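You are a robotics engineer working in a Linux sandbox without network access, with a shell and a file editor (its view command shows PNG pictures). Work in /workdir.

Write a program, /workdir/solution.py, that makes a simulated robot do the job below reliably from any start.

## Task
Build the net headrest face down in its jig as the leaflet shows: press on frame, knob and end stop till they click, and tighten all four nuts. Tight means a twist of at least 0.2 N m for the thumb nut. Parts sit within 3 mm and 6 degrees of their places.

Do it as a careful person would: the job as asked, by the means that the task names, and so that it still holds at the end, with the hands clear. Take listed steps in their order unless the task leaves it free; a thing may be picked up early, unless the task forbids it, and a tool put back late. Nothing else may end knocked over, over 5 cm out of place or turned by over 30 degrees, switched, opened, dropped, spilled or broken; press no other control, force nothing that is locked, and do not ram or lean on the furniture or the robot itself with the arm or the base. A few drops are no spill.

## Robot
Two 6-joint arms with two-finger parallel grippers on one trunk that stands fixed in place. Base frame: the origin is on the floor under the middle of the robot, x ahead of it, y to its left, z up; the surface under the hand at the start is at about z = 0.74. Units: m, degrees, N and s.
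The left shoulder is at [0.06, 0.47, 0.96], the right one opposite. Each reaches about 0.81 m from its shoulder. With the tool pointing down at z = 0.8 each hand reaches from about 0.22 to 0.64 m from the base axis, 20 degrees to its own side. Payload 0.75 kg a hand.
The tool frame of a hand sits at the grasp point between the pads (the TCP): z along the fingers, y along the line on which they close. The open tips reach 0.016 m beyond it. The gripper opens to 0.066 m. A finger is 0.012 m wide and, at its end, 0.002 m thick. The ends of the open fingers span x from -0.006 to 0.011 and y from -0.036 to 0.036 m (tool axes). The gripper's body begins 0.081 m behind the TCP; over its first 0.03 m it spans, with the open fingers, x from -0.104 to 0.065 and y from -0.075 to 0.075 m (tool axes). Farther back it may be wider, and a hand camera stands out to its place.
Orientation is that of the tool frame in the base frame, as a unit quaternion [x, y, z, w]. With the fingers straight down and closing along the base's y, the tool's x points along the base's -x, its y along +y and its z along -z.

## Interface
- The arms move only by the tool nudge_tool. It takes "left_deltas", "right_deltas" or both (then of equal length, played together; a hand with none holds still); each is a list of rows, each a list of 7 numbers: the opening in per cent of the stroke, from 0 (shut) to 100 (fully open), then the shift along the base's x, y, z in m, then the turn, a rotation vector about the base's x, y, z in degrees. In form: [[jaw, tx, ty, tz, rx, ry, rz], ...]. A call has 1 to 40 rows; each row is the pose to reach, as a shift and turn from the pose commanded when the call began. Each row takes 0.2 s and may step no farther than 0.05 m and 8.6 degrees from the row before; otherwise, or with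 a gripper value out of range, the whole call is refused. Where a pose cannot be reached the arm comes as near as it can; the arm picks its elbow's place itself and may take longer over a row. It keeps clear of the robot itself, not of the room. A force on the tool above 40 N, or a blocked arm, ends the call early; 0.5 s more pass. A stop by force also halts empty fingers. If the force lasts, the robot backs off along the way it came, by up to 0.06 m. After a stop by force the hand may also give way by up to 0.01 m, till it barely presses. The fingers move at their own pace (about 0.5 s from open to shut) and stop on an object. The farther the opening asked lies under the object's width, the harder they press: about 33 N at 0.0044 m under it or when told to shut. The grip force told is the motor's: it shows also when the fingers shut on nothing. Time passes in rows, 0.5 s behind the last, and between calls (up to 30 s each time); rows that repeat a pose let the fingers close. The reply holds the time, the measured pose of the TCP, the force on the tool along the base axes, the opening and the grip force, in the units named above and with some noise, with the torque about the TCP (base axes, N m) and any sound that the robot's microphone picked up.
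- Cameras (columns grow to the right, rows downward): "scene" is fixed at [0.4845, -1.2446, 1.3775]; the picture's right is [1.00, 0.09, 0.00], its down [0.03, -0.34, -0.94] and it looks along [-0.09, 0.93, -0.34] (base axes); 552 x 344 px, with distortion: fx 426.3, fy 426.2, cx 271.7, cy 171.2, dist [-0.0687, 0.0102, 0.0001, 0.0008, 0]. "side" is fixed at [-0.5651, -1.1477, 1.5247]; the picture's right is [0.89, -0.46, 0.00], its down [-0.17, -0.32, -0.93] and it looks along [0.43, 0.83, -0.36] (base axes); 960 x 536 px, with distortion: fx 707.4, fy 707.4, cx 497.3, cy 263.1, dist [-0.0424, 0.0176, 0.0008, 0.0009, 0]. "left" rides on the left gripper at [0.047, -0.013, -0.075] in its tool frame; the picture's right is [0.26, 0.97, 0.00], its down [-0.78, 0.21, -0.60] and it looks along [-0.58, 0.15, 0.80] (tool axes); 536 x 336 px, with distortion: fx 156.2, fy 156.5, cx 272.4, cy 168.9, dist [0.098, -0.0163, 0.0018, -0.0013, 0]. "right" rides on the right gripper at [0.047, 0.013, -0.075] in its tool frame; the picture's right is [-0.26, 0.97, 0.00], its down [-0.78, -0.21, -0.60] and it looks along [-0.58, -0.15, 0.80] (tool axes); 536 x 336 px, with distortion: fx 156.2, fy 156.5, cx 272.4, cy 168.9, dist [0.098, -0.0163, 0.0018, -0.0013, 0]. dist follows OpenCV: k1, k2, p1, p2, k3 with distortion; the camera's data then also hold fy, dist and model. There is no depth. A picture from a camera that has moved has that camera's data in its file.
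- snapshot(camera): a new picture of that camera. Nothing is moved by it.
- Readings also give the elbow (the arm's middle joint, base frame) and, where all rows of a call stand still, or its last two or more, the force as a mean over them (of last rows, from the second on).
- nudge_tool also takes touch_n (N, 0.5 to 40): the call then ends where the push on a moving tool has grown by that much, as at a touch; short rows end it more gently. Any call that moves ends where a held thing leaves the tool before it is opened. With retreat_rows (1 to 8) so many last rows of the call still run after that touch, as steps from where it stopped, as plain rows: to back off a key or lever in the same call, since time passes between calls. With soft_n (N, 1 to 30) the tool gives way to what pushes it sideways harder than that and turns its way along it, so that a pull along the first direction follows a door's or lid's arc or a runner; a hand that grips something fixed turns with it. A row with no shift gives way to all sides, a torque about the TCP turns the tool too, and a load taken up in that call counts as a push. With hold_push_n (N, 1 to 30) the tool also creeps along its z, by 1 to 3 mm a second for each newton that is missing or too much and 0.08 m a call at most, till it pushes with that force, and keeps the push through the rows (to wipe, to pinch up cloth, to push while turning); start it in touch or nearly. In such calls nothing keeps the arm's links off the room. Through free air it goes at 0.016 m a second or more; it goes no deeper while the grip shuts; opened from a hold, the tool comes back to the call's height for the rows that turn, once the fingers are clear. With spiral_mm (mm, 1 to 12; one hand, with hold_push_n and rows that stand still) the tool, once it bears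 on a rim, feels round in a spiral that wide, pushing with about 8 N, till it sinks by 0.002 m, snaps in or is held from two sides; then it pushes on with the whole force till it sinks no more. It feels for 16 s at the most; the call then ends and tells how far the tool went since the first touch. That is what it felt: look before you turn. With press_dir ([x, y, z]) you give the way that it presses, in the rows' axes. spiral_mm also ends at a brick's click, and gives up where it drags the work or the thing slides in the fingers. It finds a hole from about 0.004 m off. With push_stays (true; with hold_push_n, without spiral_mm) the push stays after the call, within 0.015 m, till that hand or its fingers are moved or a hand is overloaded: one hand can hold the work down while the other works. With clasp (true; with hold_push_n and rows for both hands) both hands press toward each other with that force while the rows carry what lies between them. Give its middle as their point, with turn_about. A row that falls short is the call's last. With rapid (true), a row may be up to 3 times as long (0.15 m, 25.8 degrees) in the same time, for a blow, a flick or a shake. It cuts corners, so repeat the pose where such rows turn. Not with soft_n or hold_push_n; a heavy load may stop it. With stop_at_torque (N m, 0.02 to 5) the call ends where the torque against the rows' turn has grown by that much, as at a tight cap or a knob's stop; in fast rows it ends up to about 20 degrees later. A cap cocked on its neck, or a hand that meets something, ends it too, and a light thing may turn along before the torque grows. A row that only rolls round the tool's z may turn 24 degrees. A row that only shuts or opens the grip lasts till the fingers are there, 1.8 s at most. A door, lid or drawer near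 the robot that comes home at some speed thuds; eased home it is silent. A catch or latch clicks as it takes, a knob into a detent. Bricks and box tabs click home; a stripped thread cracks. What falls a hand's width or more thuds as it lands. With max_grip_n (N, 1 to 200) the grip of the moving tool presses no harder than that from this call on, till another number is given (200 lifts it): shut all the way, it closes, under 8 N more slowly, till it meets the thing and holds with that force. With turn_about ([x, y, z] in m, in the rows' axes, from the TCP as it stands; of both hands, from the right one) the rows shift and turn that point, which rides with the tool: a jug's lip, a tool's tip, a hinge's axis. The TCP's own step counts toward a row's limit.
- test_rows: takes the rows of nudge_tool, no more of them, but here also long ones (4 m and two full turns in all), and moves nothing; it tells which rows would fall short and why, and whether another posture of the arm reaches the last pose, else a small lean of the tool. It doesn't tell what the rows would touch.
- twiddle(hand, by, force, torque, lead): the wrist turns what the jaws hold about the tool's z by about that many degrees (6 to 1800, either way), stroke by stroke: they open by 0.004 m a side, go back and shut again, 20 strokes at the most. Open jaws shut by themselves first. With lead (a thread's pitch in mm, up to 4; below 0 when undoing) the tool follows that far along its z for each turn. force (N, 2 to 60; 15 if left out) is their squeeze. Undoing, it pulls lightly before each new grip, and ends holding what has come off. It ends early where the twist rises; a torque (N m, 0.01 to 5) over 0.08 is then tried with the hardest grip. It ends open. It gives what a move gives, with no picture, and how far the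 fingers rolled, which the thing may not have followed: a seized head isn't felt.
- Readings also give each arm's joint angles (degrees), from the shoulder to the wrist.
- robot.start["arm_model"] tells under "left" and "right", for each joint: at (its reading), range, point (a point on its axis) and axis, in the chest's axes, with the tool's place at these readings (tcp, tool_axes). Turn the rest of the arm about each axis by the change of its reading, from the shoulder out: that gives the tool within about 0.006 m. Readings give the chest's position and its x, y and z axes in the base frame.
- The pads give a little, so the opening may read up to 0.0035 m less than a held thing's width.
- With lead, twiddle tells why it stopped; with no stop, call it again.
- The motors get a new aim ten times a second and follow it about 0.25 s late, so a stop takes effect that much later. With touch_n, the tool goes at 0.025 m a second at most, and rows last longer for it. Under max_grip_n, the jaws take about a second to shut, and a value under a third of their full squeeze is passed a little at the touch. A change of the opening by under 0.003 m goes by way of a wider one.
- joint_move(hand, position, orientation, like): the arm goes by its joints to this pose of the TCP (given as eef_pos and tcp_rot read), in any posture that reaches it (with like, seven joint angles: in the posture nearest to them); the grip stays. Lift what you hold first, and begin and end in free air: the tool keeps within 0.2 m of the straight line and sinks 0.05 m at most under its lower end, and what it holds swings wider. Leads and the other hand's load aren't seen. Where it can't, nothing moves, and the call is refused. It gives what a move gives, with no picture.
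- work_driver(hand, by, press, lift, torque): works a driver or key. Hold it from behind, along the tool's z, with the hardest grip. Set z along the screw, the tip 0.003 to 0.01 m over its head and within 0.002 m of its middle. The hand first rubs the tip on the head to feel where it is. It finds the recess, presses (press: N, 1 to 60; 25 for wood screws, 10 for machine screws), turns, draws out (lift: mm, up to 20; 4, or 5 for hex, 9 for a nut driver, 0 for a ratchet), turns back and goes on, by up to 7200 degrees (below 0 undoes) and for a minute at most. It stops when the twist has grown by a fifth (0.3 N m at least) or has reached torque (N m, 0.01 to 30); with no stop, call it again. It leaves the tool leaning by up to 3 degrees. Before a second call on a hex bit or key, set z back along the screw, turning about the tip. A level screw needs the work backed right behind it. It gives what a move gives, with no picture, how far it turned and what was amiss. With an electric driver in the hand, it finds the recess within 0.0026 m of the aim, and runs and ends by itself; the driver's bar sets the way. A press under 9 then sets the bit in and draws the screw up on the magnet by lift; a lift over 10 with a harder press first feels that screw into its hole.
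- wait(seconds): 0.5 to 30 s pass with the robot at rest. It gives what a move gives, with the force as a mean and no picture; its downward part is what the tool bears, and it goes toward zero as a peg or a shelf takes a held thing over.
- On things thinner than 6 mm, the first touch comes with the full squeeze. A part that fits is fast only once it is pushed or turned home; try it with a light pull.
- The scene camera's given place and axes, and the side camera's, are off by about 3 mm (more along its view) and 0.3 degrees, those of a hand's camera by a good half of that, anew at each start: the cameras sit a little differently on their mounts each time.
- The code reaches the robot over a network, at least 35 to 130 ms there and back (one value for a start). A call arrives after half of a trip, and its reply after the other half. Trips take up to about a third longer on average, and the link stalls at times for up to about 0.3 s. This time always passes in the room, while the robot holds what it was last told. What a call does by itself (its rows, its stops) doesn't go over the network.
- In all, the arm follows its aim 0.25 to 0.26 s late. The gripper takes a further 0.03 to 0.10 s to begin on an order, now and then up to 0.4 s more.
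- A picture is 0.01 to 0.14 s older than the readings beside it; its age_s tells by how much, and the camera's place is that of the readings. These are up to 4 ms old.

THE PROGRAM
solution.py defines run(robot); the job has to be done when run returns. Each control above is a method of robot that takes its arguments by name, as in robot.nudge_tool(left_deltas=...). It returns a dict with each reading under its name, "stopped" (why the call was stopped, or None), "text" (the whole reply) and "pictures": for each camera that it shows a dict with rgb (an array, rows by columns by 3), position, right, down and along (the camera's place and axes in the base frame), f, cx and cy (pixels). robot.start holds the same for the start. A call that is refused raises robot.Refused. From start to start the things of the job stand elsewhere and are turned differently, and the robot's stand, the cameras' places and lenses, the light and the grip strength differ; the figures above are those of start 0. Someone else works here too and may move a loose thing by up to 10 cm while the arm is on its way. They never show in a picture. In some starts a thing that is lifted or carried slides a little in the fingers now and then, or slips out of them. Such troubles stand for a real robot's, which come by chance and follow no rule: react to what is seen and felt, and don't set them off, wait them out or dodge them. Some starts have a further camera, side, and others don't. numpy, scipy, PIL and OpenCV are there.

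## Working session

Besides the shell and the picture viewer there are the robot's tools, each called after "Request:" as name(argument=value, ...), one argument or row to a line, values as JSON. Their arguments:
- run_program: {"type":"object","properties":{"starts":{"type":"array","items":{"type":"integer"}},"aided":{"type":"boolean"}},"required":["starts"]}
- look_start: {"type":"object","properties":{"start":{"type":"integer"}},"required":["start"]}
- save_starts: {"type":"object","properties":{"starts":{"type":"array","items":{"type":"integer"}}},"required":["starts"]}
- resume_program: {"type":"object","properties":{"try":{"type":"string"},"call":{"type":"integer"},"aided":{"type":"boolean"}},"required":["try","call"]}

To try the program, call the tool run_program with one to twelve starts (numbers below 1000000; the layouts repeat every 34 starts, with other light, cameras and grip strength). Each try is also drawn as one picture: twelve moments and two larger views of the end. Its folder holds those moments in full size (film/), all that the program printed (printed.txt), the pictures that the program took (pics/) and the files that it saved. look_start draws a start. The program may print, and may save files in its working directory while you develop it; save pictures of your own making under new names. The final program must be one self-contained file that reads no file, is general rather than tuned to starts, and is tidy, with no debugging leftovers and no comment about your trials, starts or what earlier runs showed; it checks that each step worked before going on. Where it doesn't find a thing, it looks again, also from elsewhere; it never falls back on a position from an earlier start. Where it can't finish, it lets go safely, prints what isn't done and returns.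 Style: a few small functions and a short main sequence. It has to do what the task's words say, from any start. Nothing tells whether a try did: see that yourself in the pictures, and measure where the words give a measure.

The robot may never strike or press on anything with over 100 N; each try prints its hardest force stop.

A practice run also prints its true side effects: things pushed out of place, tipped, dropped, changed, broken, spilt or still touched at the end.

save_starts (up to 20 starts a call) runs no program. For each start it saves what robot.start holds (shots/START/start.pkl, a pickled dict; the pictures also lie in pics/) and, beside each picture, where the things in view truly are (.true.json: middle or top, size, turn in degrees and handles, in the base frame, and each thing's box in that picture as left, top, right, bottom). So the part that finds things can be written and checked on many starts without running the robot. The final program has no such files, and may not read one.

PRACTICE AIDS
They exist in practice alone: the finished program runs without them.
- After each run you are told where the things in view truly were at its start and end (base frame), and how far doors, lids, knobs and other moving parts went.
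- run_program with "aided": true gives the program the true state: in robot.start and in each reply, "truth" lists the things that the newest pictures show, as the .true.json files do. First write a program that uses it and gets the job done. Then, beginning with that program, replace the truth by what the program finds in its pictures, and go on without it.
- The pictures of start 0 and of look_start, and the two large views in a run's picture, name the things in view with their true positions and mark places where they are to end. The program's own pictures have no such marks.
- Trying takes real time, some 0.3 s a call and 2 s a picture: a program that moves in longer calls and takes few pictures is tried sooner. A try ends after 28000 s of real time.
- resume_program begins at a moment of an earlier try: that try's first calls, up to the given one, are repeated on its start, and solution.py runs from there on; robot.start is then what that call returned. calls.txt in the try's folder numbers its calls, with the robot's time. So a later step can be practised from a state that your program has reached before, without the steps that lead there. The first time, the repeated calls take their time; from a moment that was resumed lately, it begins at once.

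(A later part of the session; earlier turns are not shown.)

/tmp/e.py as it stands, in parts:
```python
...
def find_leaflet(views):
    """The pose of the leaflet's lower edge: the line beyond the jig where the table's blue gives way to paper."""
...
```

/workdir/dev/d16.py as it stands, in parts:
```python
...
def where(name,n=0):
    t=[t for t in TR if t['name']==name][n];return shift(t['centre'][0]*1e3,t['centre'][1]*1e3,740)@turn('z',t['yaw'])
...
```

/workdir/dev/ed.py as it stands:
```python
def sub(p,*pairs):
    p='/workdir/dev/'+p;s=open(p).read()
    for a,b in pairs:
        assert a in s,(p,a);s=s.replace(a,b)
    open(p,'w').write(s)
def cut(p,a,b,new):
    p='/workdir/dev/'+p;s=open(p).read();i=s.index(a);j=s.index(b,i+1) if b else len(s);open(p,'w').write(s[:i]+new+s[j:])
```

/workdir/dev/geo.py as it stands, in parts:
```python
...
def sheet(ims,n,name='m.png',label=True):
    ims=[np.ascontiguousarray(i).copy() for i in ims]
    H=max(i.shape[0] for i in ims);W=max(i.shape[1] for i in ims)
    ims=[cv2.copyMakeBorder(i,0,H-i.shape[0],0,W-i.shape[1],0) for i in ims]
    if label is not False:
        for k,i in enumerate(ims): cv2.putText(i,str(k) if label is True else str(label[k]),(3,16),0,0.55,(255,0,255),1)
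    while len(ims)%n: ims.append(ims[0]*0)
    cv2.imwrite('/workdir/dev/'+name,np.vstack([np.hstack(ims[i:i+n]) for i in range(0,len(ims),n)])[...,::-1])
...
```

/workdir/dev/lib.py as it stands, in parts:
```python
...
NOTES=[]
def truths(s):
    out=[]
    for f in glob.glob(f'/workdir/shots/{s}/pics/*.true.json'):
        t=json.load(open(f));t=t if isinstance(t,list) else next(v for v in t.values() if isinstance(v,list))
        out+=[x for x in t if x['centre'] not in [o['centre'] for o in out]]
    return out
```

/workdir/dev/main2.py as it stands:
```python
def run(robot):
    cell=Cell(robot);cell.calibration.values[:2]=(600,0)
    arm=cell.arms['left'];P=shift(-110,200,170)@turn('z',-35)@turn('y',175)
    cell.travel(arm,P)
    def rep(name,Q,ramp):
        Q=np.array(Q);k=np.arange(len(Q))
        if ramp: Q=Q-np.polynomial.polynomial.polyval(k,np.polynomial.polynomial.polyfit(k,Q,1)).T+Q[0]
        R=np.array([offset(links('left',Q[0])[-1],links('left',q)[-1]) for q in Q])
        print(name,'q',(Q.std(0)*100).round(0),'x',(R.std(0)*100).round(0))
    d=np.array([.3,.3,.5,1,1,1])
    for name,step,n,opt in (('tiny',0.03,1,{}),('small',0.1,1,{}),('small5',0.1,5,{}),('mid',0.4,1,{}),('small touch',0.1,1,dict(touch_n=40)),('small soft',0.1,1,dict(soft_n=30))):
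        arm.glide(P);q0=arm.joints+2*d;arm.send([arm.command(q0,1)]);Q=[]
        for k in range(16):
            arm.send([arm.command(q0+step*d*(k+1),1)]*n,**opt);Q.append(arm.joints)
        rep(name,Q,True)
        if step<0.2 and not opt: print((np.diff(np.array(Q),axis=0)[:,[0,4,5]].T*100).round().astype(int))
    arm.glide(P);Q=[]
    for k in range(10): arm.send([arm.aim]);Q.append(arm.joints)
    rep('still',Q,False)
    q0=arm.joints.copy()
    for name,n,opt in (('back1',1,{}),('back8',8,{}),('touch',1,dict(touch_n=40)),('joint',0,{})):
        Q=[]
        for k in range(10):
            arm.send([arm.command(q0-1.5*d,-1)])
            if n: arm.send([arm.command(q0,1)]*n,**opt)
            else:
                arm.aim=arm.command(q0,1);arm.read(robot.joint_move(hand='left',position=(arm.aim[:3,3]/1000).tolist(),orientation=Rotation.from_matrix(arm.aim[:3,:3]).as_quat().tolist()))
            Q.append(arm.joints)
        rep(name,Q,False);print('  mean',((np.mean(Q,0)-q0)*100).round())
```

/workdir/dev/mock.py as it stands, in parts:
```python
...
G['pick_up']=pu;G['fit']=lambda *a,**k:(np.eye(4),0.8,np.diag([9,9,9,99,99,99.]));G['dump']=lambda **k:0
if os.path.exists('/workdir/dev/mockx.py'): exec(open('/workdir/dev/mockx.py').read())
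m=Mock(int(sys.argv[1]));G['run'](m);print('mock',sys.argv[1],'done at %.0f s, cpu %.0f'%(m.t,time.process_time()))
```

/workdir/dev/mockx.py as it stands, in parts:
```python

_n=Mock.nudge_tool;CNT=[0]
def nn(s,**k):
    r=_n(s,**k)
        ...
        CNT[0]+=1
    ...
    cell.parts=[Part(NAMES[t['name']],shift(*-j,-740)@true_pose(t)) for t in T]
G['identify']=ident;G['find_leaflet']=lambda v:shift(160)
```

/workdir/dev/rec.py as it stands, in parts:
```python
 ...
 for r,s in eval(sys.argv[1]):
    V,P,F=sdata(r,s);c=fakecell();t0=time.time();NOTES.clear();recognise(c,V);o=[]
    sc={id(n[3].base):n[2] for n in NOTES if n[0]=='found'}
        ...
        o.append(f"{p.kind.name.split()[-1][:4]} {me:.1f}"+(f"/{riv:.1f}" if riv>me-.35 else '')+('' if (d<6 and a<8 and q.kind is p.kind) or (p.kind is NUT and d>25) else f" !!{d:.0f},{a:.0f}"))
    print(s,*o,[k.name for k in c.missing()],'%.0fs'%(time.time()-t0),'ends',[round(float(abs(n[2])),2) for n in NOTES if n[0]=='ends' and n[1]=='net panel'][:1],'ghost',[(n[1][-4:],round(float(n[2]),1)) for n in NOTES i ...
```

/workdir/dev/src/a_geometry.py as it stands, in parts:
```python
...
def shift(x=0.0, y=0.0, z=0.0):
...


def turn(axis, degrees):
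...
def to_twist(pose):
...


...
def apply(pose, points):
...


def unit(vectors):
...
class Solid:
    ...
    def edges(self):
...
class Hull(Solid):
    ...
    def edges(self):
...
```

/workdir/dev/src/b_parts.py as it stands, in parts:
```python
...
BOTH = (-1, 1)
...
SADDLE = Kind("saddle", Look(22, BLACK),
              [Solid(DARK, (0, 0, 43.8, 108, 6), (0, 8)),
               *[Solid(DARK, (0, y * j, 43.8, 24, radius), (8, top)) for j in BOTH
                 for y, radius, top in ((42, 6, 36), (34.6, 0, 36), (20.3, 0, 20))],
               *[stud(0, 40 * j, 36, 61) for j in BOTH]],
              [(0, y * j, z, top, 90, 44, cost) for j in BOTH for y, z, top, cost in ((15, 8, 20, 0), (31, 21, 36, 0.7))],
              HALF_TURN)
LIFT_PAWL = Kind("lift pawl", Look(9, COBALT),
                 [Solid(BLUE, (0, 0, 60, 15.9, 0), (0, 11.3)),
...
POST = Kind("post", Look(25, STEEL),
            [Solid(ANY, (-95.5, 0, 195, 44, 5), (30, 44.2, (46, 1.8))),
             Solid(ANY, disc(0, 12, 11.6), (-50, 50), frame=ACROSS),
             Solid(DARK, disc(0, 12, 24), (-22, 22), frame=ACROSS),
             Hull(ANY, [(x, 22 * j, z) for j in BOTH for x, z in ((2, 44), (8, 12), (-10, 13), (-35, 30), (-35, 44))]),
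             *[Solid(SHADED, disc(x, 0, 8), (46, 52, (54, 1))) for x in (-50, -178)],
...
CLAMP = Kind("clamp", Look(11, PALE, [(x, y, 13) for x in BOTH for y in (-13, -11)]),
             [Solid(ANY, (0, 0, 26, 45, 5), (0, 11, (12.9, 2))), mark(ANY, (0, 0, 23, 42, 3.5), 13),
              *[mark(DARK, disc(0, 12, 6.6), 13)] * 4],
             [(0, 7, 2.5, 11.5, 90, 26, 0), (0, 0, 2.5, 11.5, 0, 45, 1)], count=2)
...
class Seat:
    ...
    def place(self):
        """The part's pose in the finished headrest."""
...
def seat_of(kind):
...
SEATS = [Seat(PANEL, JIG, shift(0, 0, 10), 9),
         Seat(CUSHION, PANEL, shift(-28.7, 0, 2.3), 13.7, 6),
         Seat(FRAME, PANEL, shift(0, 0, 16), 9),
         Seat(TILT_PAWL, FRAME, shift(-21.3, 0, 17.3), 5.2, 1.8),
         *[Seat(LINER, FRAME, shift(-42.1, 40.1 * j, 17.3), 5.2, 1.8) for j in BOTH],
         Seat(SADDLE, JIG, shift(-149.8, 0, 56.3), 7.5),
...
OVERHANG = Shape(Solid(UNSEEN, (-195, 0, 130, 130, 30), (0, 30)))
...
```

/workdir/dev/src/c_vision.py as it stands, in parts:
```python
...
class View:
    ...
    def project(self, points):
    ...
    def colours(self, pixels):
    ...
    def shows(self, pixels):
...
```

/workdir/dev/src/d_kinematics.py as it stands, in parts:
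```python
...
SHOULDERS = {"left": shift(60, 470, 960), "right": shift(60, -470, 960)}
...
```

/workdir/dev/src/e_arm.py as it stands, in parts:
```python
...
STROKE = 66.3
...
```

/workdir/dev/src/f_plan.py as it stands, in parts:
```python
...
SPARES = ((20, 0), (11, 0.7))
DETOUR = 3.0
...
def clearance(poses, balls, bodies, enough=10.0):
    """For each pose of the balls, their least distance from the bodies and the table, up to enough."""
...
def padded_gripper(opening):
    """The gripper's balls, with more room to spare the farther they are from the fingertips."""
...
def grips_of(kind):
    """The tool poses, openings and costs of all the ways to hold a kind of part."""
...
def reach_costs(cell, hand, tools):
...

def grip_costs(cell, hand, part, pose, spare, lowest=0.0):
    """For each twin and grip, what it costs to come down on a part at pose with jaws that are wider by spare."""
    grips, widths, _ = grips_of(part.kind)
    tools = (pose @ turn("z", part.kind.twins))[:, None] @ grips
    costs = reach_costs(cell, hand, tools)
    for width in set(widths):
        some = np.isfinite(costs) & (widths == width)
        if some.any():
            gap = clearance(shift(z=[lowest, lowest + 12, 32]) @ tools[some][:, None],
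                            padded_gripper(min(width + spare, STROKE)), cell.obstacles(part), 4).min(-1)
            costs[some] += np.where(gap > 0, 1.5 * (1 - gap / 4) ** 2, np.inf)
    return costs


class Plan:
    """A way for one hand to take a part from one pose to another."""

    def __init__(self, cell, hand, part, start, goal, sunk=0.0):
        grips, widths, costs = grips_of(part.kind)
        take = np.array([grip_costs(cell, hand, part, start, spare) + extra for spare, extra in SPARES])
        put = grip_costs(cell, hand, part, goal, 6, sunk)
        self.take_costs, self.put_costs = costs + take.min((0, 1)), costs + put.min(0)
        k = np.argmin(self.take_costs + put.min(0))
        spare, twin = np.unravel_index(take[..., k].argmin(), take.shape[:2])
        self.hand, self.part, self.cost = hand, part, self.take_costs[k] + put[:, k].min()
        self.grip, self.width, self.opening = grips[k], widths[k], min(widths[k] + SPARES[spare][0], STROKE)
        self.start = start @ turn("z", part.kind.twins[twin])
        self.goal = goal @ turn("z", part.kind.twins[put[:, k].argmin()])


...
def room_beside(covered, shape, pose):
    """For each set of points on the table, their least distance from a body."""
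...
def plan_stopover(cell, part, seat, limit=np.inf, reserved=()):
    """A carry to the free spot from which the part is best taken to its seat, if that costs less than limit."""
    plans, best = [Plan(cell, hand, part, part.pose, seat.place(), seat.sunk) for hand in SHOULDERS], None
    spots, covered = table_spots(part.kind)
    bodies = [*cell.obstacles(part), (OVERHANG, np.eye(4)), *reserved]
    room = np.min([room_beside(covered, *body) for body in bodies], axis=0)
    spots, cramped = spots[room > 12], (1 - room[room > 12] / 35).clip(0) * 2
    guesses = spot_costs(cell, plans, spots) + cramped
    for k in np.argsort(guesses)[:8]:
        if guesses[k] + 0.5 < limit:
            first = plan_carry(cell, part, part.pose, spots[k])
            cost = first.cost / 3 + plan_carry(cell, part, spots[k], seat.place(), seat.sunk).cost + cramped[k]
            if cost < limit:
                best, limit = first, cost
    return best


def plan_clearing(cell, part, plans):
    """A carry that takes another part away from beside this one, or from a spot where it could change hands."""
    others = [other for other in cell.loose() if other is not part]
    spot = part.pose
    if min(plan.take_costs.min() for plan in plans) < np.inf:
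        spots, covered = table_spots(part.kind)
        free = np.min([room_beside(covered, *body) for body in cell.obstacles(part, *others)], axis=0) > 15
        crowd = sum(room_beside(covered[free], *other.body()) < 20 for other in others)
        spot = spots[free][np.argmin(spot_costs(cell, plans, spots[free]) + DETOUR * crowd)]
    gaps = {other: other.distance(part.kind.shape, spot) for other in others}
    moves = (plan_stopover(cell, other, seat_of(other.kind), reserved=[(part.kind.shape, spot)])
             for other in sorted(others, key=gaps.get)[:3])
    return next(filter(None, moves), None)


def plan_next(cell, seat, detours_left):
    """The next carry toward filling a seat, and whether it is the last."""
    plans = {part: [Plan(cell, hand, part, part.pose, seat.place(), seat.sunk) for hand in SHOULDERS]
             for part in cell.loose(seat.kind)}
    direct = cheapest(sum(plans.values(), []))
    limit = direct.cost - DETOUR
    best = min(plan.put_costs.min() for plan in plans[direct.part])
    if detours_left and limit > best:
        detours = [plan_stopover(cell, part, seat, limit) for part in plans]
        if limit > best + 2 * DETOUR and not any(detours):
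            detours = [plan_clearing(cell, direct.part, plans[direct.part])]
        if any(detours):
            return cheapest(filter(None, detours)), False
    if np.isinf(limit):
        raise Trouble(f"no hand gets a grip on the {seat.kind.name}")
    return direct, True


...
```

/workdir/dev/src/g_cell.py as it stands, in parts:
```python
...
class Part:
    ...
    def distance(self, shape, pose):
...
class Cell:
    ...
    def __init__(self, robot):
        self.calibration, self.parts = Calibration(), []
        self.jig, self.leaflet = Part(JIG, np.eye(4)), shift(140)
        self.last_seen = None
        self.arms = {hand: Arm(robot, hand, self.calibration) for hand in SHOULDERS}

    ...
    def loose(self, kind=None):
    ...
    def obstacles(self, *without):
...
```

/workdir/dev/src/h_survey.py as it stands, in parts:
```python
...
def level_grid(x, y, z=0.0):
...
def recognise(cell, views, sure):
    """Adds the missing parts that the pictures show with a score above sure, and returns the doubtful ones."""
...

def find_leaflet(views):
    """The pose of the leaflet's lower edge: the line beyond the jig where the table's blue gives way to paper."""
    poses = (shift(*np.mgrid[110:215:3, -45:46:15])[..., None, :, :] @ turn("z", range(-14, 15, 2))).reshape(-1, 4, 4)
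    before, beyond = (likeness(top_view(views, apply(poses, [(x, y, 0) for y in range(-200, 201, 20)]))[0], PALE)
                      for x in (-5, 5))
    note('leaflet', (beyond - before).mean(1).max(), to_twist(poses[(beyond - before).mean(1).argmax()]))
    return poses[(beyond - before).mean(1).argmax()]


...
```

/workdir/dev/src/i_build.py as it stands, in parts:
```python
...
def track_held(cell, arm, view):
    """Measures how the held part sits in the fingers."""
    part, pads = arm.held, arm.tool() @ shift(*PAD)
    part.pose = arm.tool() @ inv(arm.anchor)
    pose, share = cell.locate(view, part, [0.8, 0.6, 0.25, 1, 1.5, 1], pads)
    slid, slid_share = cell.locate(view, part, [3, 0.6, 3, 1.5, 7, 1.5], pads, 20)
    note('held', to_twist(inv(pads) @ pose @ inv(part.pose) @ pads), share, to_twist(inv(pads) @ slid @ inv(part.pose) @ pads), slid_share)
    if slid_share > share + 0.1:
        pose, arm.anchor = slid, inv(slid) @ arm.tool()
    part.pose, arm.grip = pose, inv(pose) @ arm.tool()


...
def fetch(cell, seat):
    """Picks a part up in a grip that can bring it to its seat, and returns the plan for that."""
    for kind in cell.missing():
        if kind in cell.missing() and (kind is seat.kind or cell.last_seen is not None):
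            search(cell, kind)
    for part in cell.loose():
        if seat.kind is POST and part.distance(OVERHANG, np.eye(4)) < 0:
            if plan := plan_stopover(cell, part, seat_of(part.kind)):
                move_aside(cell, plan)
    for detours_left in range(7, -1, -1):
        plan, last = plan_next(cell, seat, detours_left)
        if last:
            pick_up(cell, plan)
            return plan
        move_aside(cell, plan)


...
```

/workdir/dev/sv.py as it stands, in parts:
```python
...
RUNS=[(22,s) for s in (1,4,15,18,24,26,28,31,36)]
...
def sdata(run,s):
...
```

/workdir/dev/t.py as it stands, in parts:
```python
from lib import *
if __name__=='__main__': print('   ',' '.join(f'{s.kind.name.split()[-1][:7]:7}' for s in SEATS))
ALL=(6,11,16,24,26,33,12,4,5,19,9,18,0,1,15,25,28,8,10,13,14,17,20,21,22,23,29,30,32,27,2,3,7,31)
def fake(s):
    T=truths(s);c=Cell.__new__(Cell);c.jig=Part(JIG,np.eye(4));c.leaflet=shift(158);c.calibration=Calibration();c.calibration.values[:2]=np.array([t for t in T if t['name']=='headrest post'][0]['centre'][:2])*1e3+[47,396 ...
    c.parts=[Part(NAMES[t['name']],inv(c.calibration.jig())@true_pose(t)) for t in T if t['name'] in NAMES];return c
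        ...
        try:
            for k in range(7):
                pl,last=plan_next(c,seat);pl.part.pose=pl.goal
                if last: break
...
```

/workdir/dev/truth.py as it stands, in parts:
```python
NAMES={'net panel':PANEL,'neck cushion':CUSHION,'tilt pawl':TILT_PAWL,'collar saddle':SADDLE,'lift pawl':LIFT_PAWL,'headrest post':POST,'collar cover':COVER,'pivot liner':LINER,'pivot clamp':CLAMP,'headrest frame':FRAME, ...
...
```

```bash
cd /workdir/dev; cat lib.py; python - <<'E'
from ed import *
sub('t.py',("plan_next(c,seat)","plan_next(c,seat,7-k)"),("for k in range(7)","for k in range(8)"))
sub('rec.py',("recognise(c,V);","D=recognise(c,V,1.35);"))
cut('rec.py',",'ghost',",None,",'doubt',[p.kind.name for p in D],to_twist(find_leaflet(V))[[0,1,5]],F)\n")
E
(python t.py "[2,3,7,27,8,1,24]" > a.txt 2>&1 & python t.py "[4,9,18,31,26,28]" > b.txt 2>&1; wait); cat a.txt b.txt; python rec.py "RUNS"
```

```text
import pickle,json,glob,time,sys
from geo import load,sheet,start
for f in sorted(glob.glob('/workdir/dev/src/*.py')): exec(compile(open(f).read(),f,'exec'))
np.set_printoptions(precision=2,suppress=True,linewidth=200)
exec(open('/workdir/dev/truth.py').read())
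def note(*a,**k): NOTES.append(a)
NOTES=[]
def truths(s):
    out=[]
    for f in glob.glob(f'/workdir/shots/{s}/pics/*.true.json'):
        t=json.load(open(f));t=t if isinstance(t,list) else next(v for v in t.values() if isinstance(v,list))
        out+=[x for x in t if x['centre'] not in [o['centre'] for o in out]]
    return out
    panel   cushion frame   pawl    liner   liner   saddle  pawl    post    clamp   clamp   cover   nut     nut     nut     nut     stop    knob   
  2 l-39C16 r+40/14 r-40CC*15 r-40/11 r-32/5  l-39*12 r-16/1  r-16/1  r-24*2  r-40/2  l-40*9  r-16/0  r-32/1  l-32*1  ? ? r-08/0  r-24/0  18
  3 l-40/14 r+40/14 r+47C*CCCCC21 r-40/9  r-48/5  l-39/12 r-24/1  r+08/1  r-24*2  r-40/2  l-40*9  r-16/0  r-24/0  l-32*1  ? ? r-08/0  l-32/1  27
  7 l-40/14 r+40/14 r-40CCC*15 r-39/10 r-48/5  l-39*12 r-24/1  r+08/1  r-24*2  r-40/2  l-40*9  r-16/0  r-24/1  l-32/1  ? ? r-08/0  r-24/0  18
 27 r-40CC*3  r+24/3  r-40C*4  r-16/1  r-16/0  r+32/3  r-08/0  r-16/1  r-08/0  r-08/0  l-32/7  r-08/0  r-08/0  l-32/1  ? ? r-08/0  l-32/1  25
  8 l-40/2  r+32/10 l-40/5  l-40*2  r-32/3  l-24/1  r-16/0  r+16/1  r-24*2  r-32*1  l-16*0  r-16/0  r-24/0  l-16/0  ? ? r-08/0  l-16/0  16
  1 l-24/5  r-24/2  l-40/2  r-24/1  r-08/0  l-24*1  r-08/0  r-16/1  r-08/0  r+00/0  l-16/0  r-08/0  l-40/2  r+40/4  ? ? r-08/0  l-16/0  9
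 24 l-08/0  r-40/3  l+00/0  r-32/2  r-24/1  l+08/1  r-08/0  r-16/1  r-32/3  CCCCCCCXX-p-pX CCCCCCCXX-p--X r-08/0  l-08/0  l+00/0  ? ? r-08/0  l-08/0  57
    panel   cushion frame   pawl    liner   liner   saddle  pawl    post    clamp   clamp   cover   nut     nut     nut     nut     stop    knob   
  4 l-16/0  l-24*2  l-16/0  l-08*1  l-24/1  l-08*0  r-40/2  l+08*1  l-08C*1  l-24/1  l+00/0  r-40/2  l-16/0  l-32/1  ? ? r-24/0  l-08/0  12
  9 l-16/1  l-32*2  l-16/2  l-24*1  l-32/1  l-16*0  r-40/2  r-32/2  CCCCCCCXX-pt-X l-24/6  l-08/0  r-24/1  l-24/0  l-16/0  ? ? r-16/0  l-08/0  26
 18 l-16/2  l-32C*3  l-24/2  l-24*1  l-32*1  l-16*0  CCCCCCCXX-p-pX r-32/2  l+00/0  r-48*4  l-16/0  r-24/1  l-24/0  l-16/0  ? ? r-16/0  l-08/0  36
 31 r-16/7  r+24/3  r-40*2  r-08/1  r-08/0  r+00/1  r-08/0  r-16/1  r-16/0  r-08/0  r-08/1  r-08/0  r-08/0  r-08*0  ? ? r-16/0  r-16/0  9
 26 l-08/0  r-24/2  l-16/0  r-16/1  r-08/0  l-08/0  r-08/0  r+08/2  r+00/0  l+16/1  CCCCCCCXX-p-pX r-08/0  r-08/0  l-08/0  ? ? l-08/0  l-08/0  20
 28 l-32/1  r+24/3  l-32/2  r-24/2  r-08/0  l-24*1  r+00/0  r+08/1  r-08/0  r-24*1  l+40/5  r-08/0  r-08/0  l-16/0  ? ? r-08/0  l-16/0  13
1 pane 1.5 fram 1.5 post 1.4 sadd 1.4 cove 1.8 cush 1.5 pawl 1.7 pawl 1.8 stop 1.8 nut 1.5 nut 1.5 nut 1.4 nut 1.4 clam 1.5 knob 1.6 line 1.7 line 1.7 ['clamp'] 13s ends [0.75] doubt ['clamp', 'clamp', 'clamp', 'clamp'] [170.  45.   6.] []
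4 pane 1.7 fram 1.6 post 1.4 cove 1.8 cush 1.7 pawl 1.7 pawl 1.7 stop 1.8 nut 1.5 nut 1.5 nut 1.5 nut 1.4 clam 1.4 knob 1.6 line 1.8 line 1.6 ['saddle', 'clamp'] 12s ends [0.66] doubt ['clamp', 'saddle', 'clamp', 'clamp', 'clamp'] [152.  45.   8.] []
15 pane 1.4 fram 1.4 post 1.4 sadd 1.4 cove 1.6 cush 1.8 pawl 1.6 pawl 1.8 stop 1.8 nut 1.5 nut 1.5 nut 1.5 nut 1.4 clam 1.5 knob 1.5 line 1.6 line 1.5 ['clamp'] 13s ends [0.89] doubt ['clamp', 'clamp', 'clamp', 'clamp', 'clamp'] [164.  30.   8.] []
18 fram 1.4 post 1.5 cove 1.8 cush 1.6 pawl 1.7 pawl 1.8 stop 1.7 nut 1.5 nut 1.5 nut 1.4 nut 1.4 clam 1.5 clam 1.4 knob 1.5 line 1.6 line 1.6 ['net panel', 'saddle'] 13s ends [0.44] doubt ['net panel', 'saddle'] [170.  45.  -4.] []
24 pane 1.5 fram 1.5 post 1.4 sadd 1.4 cove 1.7 cush 1.5 pawl 1.6 pawl 1.9 stop 1.8 nut 1.5 nut 1.5 nut 1.4 nut 1.4 clam 1.7 knob 1.5 line 1.8 line 1.7 ['clamp'] 13s ends [0.69] doubt ['clamp', 'clamp', 'clamp', 'clamp', 'clamp'] [185. -30.   0.] []
26 pane 1.4 fram 1.5 post 1.5 cove 1.7 cush 1.6 pawl 1.6 pawl 1.8 stop 1.8 nut 1.4 nut 1.4 nut 1.4 clam 1.6 clam 1.4 knob 1.5 line 1.6 line 1.6 ['saddle', 'thumb nut'] 13s ends [0.48] doubt ['saddle', 'thumb nut', 'saddle'] [176.  15.  -2.] []
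28 pane 1.6 fram 1.5 post 1.4 cove 1.9 cush 1.7 pawl 1.7 pawl 1.7 stop 1.8 nut 1.5 nut 1.5 nut 1.4 nut 1.4 clam 1.5 knob 1.5 line 1.6 line 1.4 ['saddle', 'clamp'] 14s ends [0.78] doubt ['clamp', 'saddle', 'clamp', 'clamp', 'clamp', 'clamp'] [155. -45.  -6.] [(array([256., -20.]), -97.0, [0.42, 0.193, 0.265])]
31 pane 1.6 fram 1.4 post 1.4 cove 1.8 cush 1.5 pawl 1.7 pawl 1.8 stop 1.8 nut 1.5 nut 1.4 nut 1.4 nut 1.4 clam 1.5 clam 1.4 knob 1.4 line 1.6 line 1.6 ['saddle'] 12s ends [0.39] doubt ['saddle'] [164.  45.  -8.] []
36 pane 1.6 fram 1.6 post 1.4 cove 1.6 cush 1.8 pawl 1.7 pawl 1.7 stop 1.8 nut 1.4 nut 1.4 nut 1.4 clam 1.6 clam 1.5 knob 1.7 line 1.5 line 1.5 ['saddle', 'thumb nut'] 13s ends [0.34] doubt ['thumb nut', 'saddle'] [116.  30. -12.] []
```

```bash
cd /workdir/dev; cat > q.py <<'E'
from t import *
for s in range(40):
    T=truths(s);j=np.array([t for t in T if t['name']=='headrest post'][0]['centre'][:2])*1e3+[47,396]
    c=fake(s)
    mx=max(c.parts,key=lambda p:apply(p.pose,p.kind.balls[:,:3])[:,0].max())
    print(s,j.round(),[(np.array(t['centre'][:2])*1e3-j,t['yaw']) for t in T if t['name']=='leaflet'],mx.kind.name,mx.pose[:2,3].round(),apply(mx.pose,mx.kind.balls[:,:3])[:,0].max().round(),{t['name'] for t in T if t['name'] not in NAMES})
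E
python q.py
cat > q.py <<'E'
from sv import *
o=[]
for r,s in RUNS:
    V,P,F=sdata(r,s);g=level_grid(np.arange(40,260,2),np.arange(-300,300,2.));tot=0;W=1e-6
    for view in V:
        rays, pixels = view.pose[:3, 3] - g, view.project(g)
        w = view.shows(pixels) * unit(rays)[..., 2] ** 6 * 270 ** 2 / (rays ** 2).sum(-1);tot=tot+view.colours(pixels)*w[...,None];W=W+w
    im=cv2.resize((tot/W[...,None]).astype('u1'),None,fx=1.5,fy=1.5)
    p=find_leaflet(V);a,b=[(int((y+300)*.75),int((x-40)*.75)) for x,y,_ in apply(p,[(0,-200,0),(0,200,0)])];cv2.line(im,a,b,(255,0,0));cv2.putText(im,str(s)+' %.2f'%NOTES[-1][1],(3,15),0,.5,(255,0,0));o.append(im)
sheet(o,3)
E
python q.py
```

```text
0 [530. -29.] [] frame [ 20. 455.] 154.0 set()
1 [530. -29.] [] frame [ 63. 437.] 196.0 set()
2 [630. -29.] [] frame [-20. 439.] 110.0 set()
3 [630. -29.] [] saddle [  24. -217.] 79.0 set()
4 [580. 121.] [] saddle [  69. -214.] 123.0 set()
5 [530.  21.] [] saddle [ 107. -192.] 162.0 set()
6 [480.  71.] [] frame [ 45. 448.] 177.0 set()
7 [630. -29.] [] saddle [  46. -198.] 100.0 set()
8 [580.  21.] [] cushion [  59. -290.] 138.0 set()
9 [580.  71.] [] saddle [  85. -186.] 140.0 set()
10 [580.  21.] [] net panel [ 39. 269.] 170.0 set()
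11 [480.  71.] [] cushion [  50. -302.] 130.0 set()
12 [530.  71.] [] cushion [  67. -285.] 147.0 set()
13 [580.  21.] [] saddle [  54. -220.] 110.0 set()
14 [580.  21.] [] saddle [ 125. -232.] 179.0 set()
15 [530. -29.] [] saddle [  59. -226.] 113.0 set()
16 [480.  71.] [] tilt pawl [ 143. -482.] 148.0 set()
17 [580.  21.] [] frame [ 44. 466.] 177.0 set()
18 [580.  71.] [] frame [ 18. 480.] 150.0 set()
19 [530.  21.] [] net panel [ 15. 246.] 146.0 set()
20 [580.  21.] [] frame [ 47. 425.] 182.0 set()
21 [580.  21.] [] saddle [  83. -188.] 139.0 set()
22 [580.  21.] [] frame [  8. 441.] 142.0 set()
23 [580.  21.] [] saddle [  33. -215.] 87.0 set()
24 [480.  71.] [] frame [ 10. 449.] 144.0 set()
25 [530. -29.] [] saddle [  76. -195.] 131.0 set()
26 [480.  21.] [] clamp [126.  -8.] 144.0 set()
27 [580. -79.] [] cushion [  31. -278.] 111.0 set()
28 [530. -29.] [] frame [  1. 448.] 130.0 set()
29 [580.  21.] [] cushion [  47. -291.] 127.0 set()
30 [580.  21.] [] saddle [  83. -206.] 124.0 set()
31 [ 580. -179.] [] cushion [ 129. -303.] 209.0 set()
32 [580.  21.] [] net panel [-35. 252.] 97.0 set()
33 [480.  21.] [] net panel [-31. 228.] 100.0 set()
34 [530. -29.] [] frame [ 20. 455.] 154.0 set()
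35 [530. -29.] [] frame [ 63. 437.] 196.0 set()
36 [630. -29.] [] frame [-20. 439.] 110.0 set()
37 [630. -29.] [] saddle [  24. -217.] 79.0 set()
38 [580. 121.] [] saddle [  69. -214.] 123.0 set()
39 [530.  21.] [] saddle [ 107. -192.] 162.0 set()
```

View /workdir/dev/m.png

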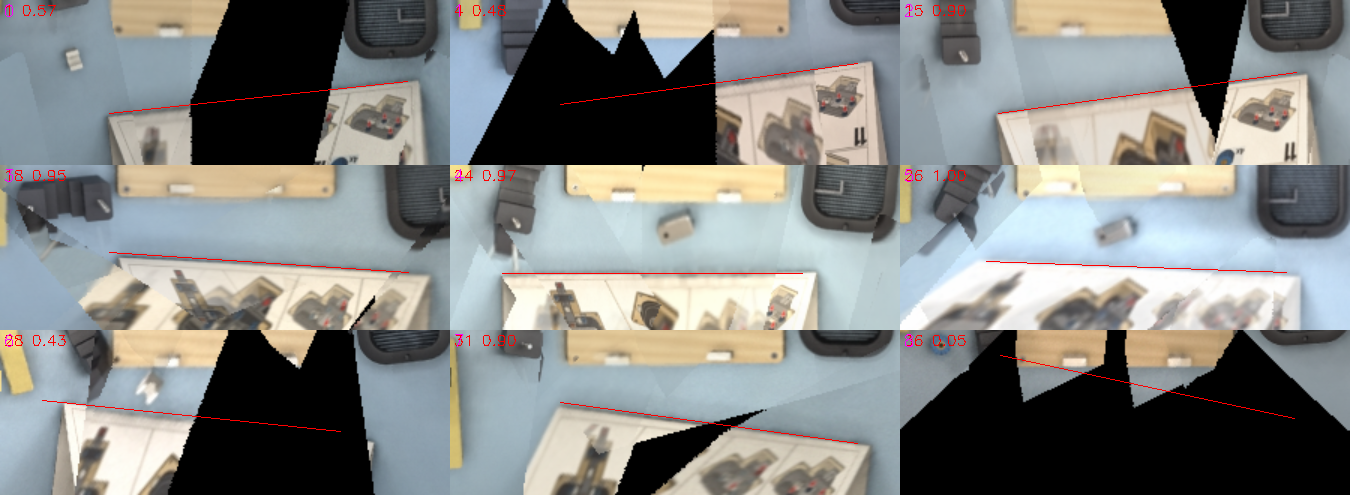

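```bash
cd /workdir/dev; cat > q.py <<'E'
from t import *
def draw(c,extra=()):
    im=np.full((330,640,3),255,'u1')
    f=lambda P:np.c_[320-P[:,1]/2,150-P[:,0]/2].astype(int)
    for sh,p in c.obstacles()+list(extra):
        for u in f(apply(p,sh.edges[:,:3])):
            if 0<=u[0]<640 and 0<=u[1]<330: im[u[1],u[0]]=0
    return im
if __name__=='__main__':
  o=[]
  for s,kind in ((24,CLAMP),(26,CLAMP),(9,POST),(18,SADDLE)):
    c=fake(s);o.append(draw(c));seat=seat_of(kind)
    for st in SEATS[:SEATS.index(seat)]:
        p=c.loose(st.kind)[0];p.pose=st.place();p.seat=st
    for lx in (158,170,185,300):
        c.leaflet=shift(lx)
        print(s,lx,[[(h[0],Q.take_costs.min().round(1),Q.put_costs.min().round(1),round(Q.cost,1)) for h in SHOULDERS for Q in [Plan(c,h,p,p.pose,seat.place(),seat.sunk)]] for p in c.loose(kind)].__repr__().replace('np.float64',''))
  sheet(o,2)
E
python q.py
```

```text
24 158 [[('l', (inf), (0.0), (inf)), ('r', (inf), (0.1), (inf))], [('l', (inf), (0.0), (inf)), ('r', (inf), (0.1), (inf))]]
24 170 [[('l', (inf), (0.0), (inf)), ('r', (inf), (0.1), (inf))], [('l', (inf), (0.0), (inf)), ('r', (inf), (0.1), (inf))]]
24 185 [[('l', (inf), (0.0), (inf)), ('r', (inf), (0.1), (inf))], [('l', (inf), (0.0), (inf)), ('r', (inf), (0.1), (inf))]]
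24 300 [[('l', (inf), (0.0), (inf)), ('r', (inf), (0.1), (inf))], [('l', (inf), (0.0), (inf)), ('r', (inf), (0.1), (inf))]]
26 158 [[('l', (0.2), (0.4), (1.3)), ('r', (12.9), (0.0), (inf))], [('l', (inf), (0.4), (inf)), ('r', (inf), (0.0), (inf))]]
26 170 [[('l', (0.2), (0.4), (1.3)), ('r', (12.9), (0.0), (inf))], [('l', (inf), (0.4), (inf)), ('r', (inf), (0.0), (inf))]]
26 185 [[('l', (0.2), (0.4), (1.3)), ('r', (12.9), (0.0), (inf))], [('l', (inf), (0.4), (inf)), ('r', (inf), (0.0), (inf))]]
26 300 [[('l', (0.2), (0.4), (1.3)), ('r', (12.9), (0.0), (inf))], [('l', (inf), (0.4), (inf)), ('r', (inf), (0.0), (inf))]]
9 158 [[('l', (inf), (0.1), (inf)), ('r', (0.0), (inf), (inf))]]
9 170 [[('l', (inf), (0.1), (inf)), ('r', (0.0), (inf), (inf))]]
9 185 [[('l', (inf), (0.1), (inf)), ('r', (0.0), (inf), (inf))]]
9 300 [[('l', (inf), (0.1), (inf)), ('r', (0.0), (inf), (inf))]]
18 158 [[('l', (inf), (0.0), (inf)), ('r', (inf), (0.4), (inf))]]
18 170 [[('l', (inf), (0.0), (inf)), ('r', (inf), (0.4), (inf))]]
18 185 [[('l', (inf), (0.0), (inf)), ('r', (inf), (0.4), (inf))]]
18 300 [[('l', (inf), (0.0), (inf)), ('r', (inf), (0.4), (inf))]]
```

View /workdir/dev/m.png

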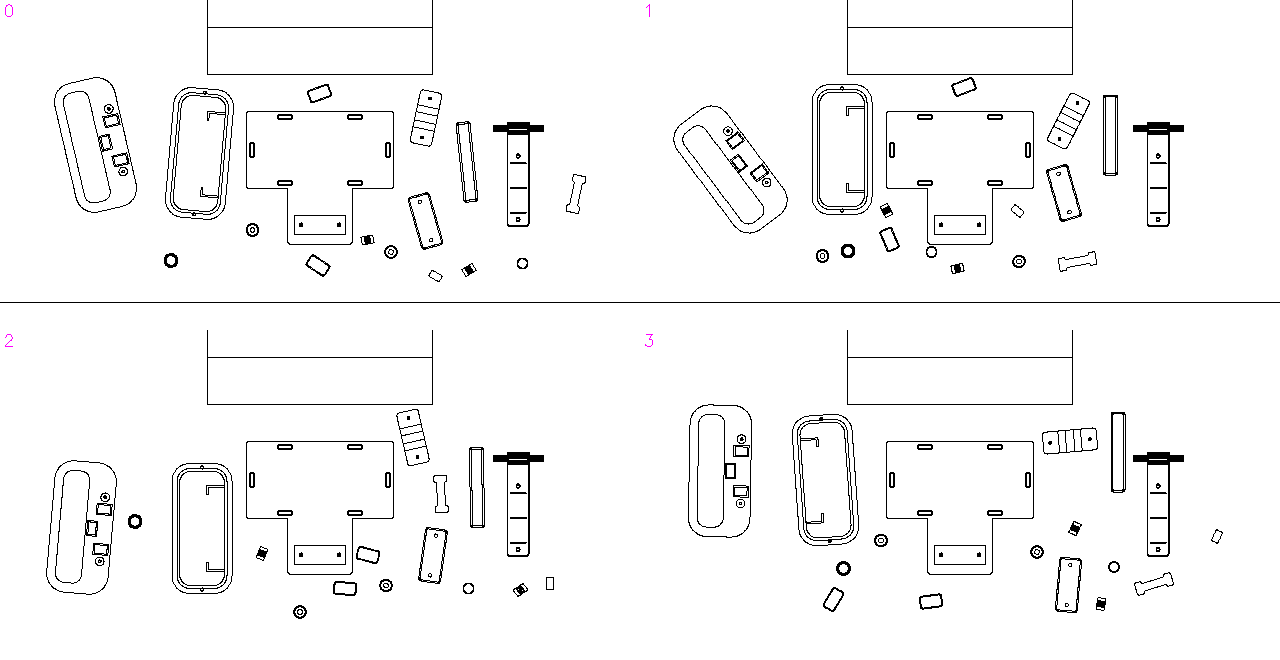

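```bash
cd /workdir/dev; python - <<'E'
from ed import *
sub('src/b_parts.py',("""((15, 8, 20, 0), (31, 21, 36, 0.7))],
""","""((15, 8, 20, 0), (31, 21, 36, 0.7))]
              + [(0, 38.3 * j, 24, 36, 0, 31.4, 4) for j in BOTH],
"""))
cut('src/f_plan.py','def grip_costs','class Plan','''def grip_costs(cell, hand, kind, pose, bodies, spare, lowest=0.0):
    """For each twin and grip, what it costs to come down on a part at pose with jaws that are wider by spare."""
    grips, widths, _ = grips_of(kind)
    tools = (pose @ turn("z", kind.twins))[:, None] @ grips
    costs = reach_costs(cell, hand, tools)
    for width in set(widths):
        some = np.isfinite(costs) & (widths == width)
        if some.any():
            gap = clearance(shift(z=[lowest, lowest + 12, 32]) @ tools[some][:, None],
                            padded_gripper(min(width + spare, STROKE)), bodies, 4).min(-1)
            costs[some] += np.where(gap > 0, 1.5 * (1 - gap / 4) ** 2, np.inf)
    return costs


''')
sub('src/f_plan.py',("""        take = np.array([grip_costs(cell, hand, part, start, spare) + extra for spare, extra in SPARES])
        put = grip_costs(cell, hand, part, goal, 6, sunk)
""","""        bodies = cell.obstacles(part)
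        take = np.array([grip_costs(cell, hand, part.kind, start, bodies, spare) + extra for spare, extra in SPARES])
        put = grip_costs(cell, hand, part.kind, goal, bodies, 6, sunk)
"""),("""    bodies = [*cell.obstacles(part), (OVERHANG, np.eye(4)), *reserved]
    room = np.min([room_beside(covered, *body) for body in bodies], axis=0)
""","""    room = np.min([room_beside(covered, *body) for body in [*cell.obstacles(part), *reserved]], axis=0)
"""),("def plan_clearing(",'''def plan_removal(cell, part, *reserved):
    """A carry to a spot where a part can wait for its turn."""
    return plan_stopover(cell, part, seat_of(part.kind), reserved=[(OVERHANG, np.eye(4)), *reserved])


def shut_in(cell, seat):
    """The loose parts that could hardly be taken any more once a seat is filled."""
    def cost(part, bodies):
        return min((grips_of(part.kind)[2] + grip_costs(cell, hand, part.kind, part.pose, bodies, 16)).min()
                   for hand in SHOULDERS)

    fixed = cell.obstacles(*cell.loose())
    return [part for part in cell.loose() if part.kind is not seat.kind
            and part.distance(seat.kind.shape, seat.place()) < 170
            and cost(part, [*fixed, (seat.kind.shape, seat.place())]) > cost(part, fixed) + DETOUR]


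def plan_clearing('''),("""    moves = (plan_stopover(cell, other, seat_of(other.kind), reserved=[(part.kind.shape, spot)])
             for other in sorted(others, key=gaps.get)[:3])
""","""    moves = (plan_removal(cell, other, (part.kind.shape, spot)) for other in sorted(others, key=gaps.get)[:3])
"""),('''whether it is the last."""
''','''whether it is the last."""
    for part in shut_in(cell, seat) if detours_left else ():
        if plan := plan_removal(cell, part):
            return plan, False
'''))
cut('src/i_build.py','    for part in cell.loose():\n        if seat.kind is POST','    for detours_left','')
sub('src/i_build.py',("range(7, -1, -1)","range(9, -1, -1)"),
("""    if slid_share > share + 0.1:
""","""    moved = np.subtract(*(view.project(apply(each, part.kind.balls[:, :3])) for each in (slid, pose)))
    if slid_share > share + 0.15 and np.median(np.linalg.norm(moved, axis=1)) > 2:
"""))
sub('src/h_survey.py',("def find_leaflet(views):","def find_leaflet(views, otherwise):"),("""    return poses[(beyond - before).mean(1).argmax()]""","""    steps = (beyond - before).mean(1)
    return poses[steps.argmax()] if steps.max() > 0.3 else otherwise"""),("find_leaflet(views)\n","find_leaflet(views, cell.leaflet)\n"))
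sub('src/g_cell.py',("shift(140)","shift(150)"))
sub('t.py',("seat,7-k","seat,9-k"),("range(8)","range(10)"),("c.leaflet=shift(158)","c.leaflet=shift(175 if s%34 in(24,26,6,11,16,33) else 160)"))
sub('mockx.py',("lambda v:","lambda v,o:"));sub('rec.py',("find_leaflet(V)","find_leaflet(V,shift(150))"))
E
(python t.py "ALL[:17]" > a.txt 2>&1 & python t.py "ALL[17:]" > b.txt 2>&1; wait); cat a.txt; tail -n +2 b.txt
```

```text
    panel   cushion frame   pawl    liner   liner   saddle  pawl    post    clamp   clamp   cover   nut     nut     nut     nut     stop    knob   
  6 l-08/0  r-32/3  l-08/0  r-32/2  l-08/0  r-40/3  r-08C0  r-16/1  r-32/3  l-08/0  l-08*0  r-08/0  r-16/0  l+16/1  ? ? r-08/0  l-08/0  18
 11 l-08/0  r-40/3  l+00/0  l-08*1  r-24/1  l-08*1  r-08/0  r-16/1  r-32/3  l-16/0  l-16/0  r-08/0  l-08/0  l+00/0  ? ? r-08/0  l-08/1  29
 16 l-08/0  r-40/3  l-08/0  r-32/3  r-24/1  l+00/1  r-08/1  r-16/1  r-32/3  l+00/3  l-40/2  r-08/0  l-08/0  l-32/1  ? ? r-08/0  l+00/0  18
 24 l-08C0  r-40/3  l+00/0  r-32/2  r-24/1  l+08/1  r-08/0  r-16C1  r-32/3  l-08/0  l-08/0  r-08/0  l-08/0  l-08/0  ? ? r-08/0  l-08/0  16
 26 l-08/0  r-24/2  l-16/0  r-16/1  r-08/0  l-08/0  r-08/0  r+08/2  r+00/0  l+16/1  CCCCCCCCCXX-p-pX r-08/0  r-08/0  l-08/0  ? ? l+16/1  l-08/0  33
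 33 l-08/0  r-24/2  l+00/1  r-24/1  r-08*0  ? r-08/0  r+08/1  r+00/0  l-16/1  l+16/2  r-08/0  r-24/0  l-16/0  l-16/0  ? r-08/0  l-08/0  13
 12 l-08/1  r-32*6  l-08/0  l-16*1  l-16/0  l-08*0  r-16/0  r-16/2  l-16*1  l-16/1  l-08/0  r-16/0  r-24/0  l-24/1  ? ? r-08/0  l+00/0  21
  4 l-16/0  l-24*2  l-16/0  l-08*1  l-24/1  l-08*0  r-40/2  l+08*1  l-08C*1  l-24/1  l+00/0  r-40/2  l-16/0  l-32/1  ? ? r-24/0  l-08/0  18
  5 l-24/0  r-40/3  l-16/1  r-40/3  r-24/1  l-08/1  r-24/1  r+08/1  r-08/1  r-16*0  l-08*0  r-08/0  r-08/0  l-08/0  ? ? r-08/0  l-08/0  17
 19 l-24/0  r-32/3  l-24/0  r-40/2  r-24/1  l-16/0  r-08/0  r+08/1  r-08/1  r-16/0  l-08/0  r-08/0  r-08/0  l-08/0  ? ? r-08/0  l-08/0  12
  9 l-16/1  l-32*2  l-16/2  l-24*1  l-32/1  l-16*0  r-40/2  r-32/2  l+00CC**0  r-40/4  l-08/0  r-24/1  l-24/0  l-16/0  ? ? r-16/0  l-08/0  26
 18 l-16/2  l-32*2  l-24/2  l-24*1  l-32*1  l-16*0  r-32/5  r-32/2  l+00C**0  l-24/6  l-08/0  r-24/1  l-24/0  l-16*0  ? ? r-16/0  l-08/0  20
  0 l-32*1  r-24/2  l-40*2  r-24/1  r-08/0  r-24/1  r-08/0  r+08/1  r-08/0  r+00*0  l-08/3  r-08/0  r-24/0  l-16/0  ? ? r-08/0  l-16/0  30
  1 l-24/5  r-24/2  l-40/2  r-24/1  r-08/0  l-16*1  r-08/0  r-16/1  r-08/0  r+00/0  l-16/0  r-08/0  l-40/2  r+40/4  ? ? r-08/0  l-16/0  13
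 15 l-32/2  r-24/2  l-40/2  r-24/1  r-08/0  r-24/1  r-08/0  r+08/1  r-08/0  r+00*0  r-24*4  r-08/0  r-08/0  l+08/0  ? ? r-16/0  l-16/0  32
 25 l-32/1  r-16/2  l-40/2  r-24/1  r-08/0  l+24/2  r+08/0  r+08/1  r-08/0  r+00/0  l-16*0  r-08/0  r-08/0  l-16/0  ? ? r-08/0  l-16/0  11
 28 l-32/1  r+24/3  l-32C2  r-24/2  r-08/0  r-24/1  r+00/0  r+08/1  r-08C0  r-08/0  l+16/1  r-08/0  r-08/0  l-16/0  ? ? r-08/0  l-16/0  13
  8 l-40/2  l-40*4  l-40/5  l-40*2  r-32/3  l-24/1  r-16/0  r+16/1  r-24*2  r-32*1  l-16*0  r-16/0  r-24/0  l-16/0  ? ? r-08/0  l-16/0  27
 10 l-32/2  l-40*4  l-40*2  l-40*2  r-32/2  l-24/1  r-16/0  r+08/2  l-08*0  r+24*2  l-16/0  r-16/0  r-24/0  l-16*0  ? ? r-08/0  l-16/0  30
 13 l-24/2  r-40/8  l-40/2  l-40/3  r-32/2  l-24*1  r-24/0  r+16/1  r-24*2  r-24*1  l-16*0  r-16/0  r-24/0  l-16/0  ? ? r-08/0  l-24/0  25
 14 l-40/2  r-48/7  l-40/3  l-40*2  r-32*2  l-24/1  r-40/1  r-16/1  r-24*2  r+24*3  l-16/1  r-16/0  r-24/0  l-16/0  ? ? r-08/0  l-16/0  27
 17 l-40/2  r-48/7  l-24/5  l-40*2  r-32/2  l-24*1  r-32/5  r+16/1  r-24*2  r-24*1  l+24/2  r-16/0  r-24/0  l-16/0  ? ? r-08/0  l-16/0  21
 20 l-24/2  r-48/8  l-40*2  l-40/2  r-32/2  l+24/2  r-40/3  r-16/1  r-24*2  r-32/1  l-16*0  r-16/0  r-24/0  l-08/0  ? ? l-08/0  l-16/0  22
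 21 l-32/2  l-32*4  l-24/5  l-40*2  r-32/2  l-24*1  r-32/3  r+16/1  r-24*2  r-32*1  l-16*0  r-08/1  r-24/0  l-16/0  ? ? r-08/0  l-16/0  26
 22 l-32/2  r-40/8  l-40*2  l-40/2  r-32/2  l-24/1  r-24/0  r+16/1  r-24*2  r+24*2  l-16/1  r-16/0  r-24/0  l-16/0  ? ? r-08/0  l-16/0  24
 23 l-24/2  r-40/8  l-40*2  l-40/2  r-32/2  l-24*1  r-24/0  r+16/1  r-24*2  r+24*2  l-16/0  r-16/0  r-24/0  l-16/0  ? ? r-08/0  l-16/0  25
 29 l-40/2  l-40*4  l-40/2  l-40*2  r-32/2  l-24/1  r-16/0  r-16/1  r-24*2  r-32*1  l-16*0  r-16/0  r-24/0  l-16/0  ? ? r-08/0  l-24/0  18
 30 l-40/2  r-48/7  l-24/6  l-40*2  r-32/2  l-24/1  r-32/2  r-16/1  r-24*2  r+24*2  l-40/1  r-16/0  r-24/0  l-16*0  ? ? r-08/0  l-16/0  23
 32 l-24/2  l-40*5  l-40*2  l-40*2  r-32/2  l-24*1  r-16/0  l+08/1  r-24*2  r-24*1  l-16*0  r-16/0  r-24/0  l-16/0  ? ? r-08/0  l-16/0  37
 27 r-40CC*3  r+24/3  r-40C*4  r-16/1  r-16/0  r+32/3  r-08/0  r-16/1  r-08/0  r-08/0  l-32/7  r-08/0  r-08/0  l-32/1  ? ? r-08/0  l-32/1  33
  2 l-39C16 r+40/14 r-40CC*15 r-40/11 r-32/5  l-39*12 r-16/1  r-16/1  r-24C*2  r-40/2  l-40*9  r-16/0  r-24/0  l-32*1  ? ? r-08/0  r-24/0  23
  3 l-40/14 r+40/14 r+47C*CCCCCCC21 r-40/9  r-48/5  l-39/12 r-24/1  r+08/1  r-24*2  r-40/2  l-40*9  r-16/0  r-24/0  l-32*1  ? ? r-08/0  l-32/1  33
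  7 l-40/14 r+40/14 r-40CCC*15 r-39/10 r-48/5  l-39*12 r-24/1  r+08/1  r-24*2  r-40/2  l-40*9  r-16/0  r-24/1  l-32/1  ? ? r-08/0  r-24/0  20
 31 r-16/7  r+24/3  r-40*2  r-08/1  r-08/0  r+00/1  r-08/0  r-16/1  r-16C0  r-08/0  r-08/1  r-08/0  r-08/0  r-08/0  ? ? r-16/0  r-16/0  15
```

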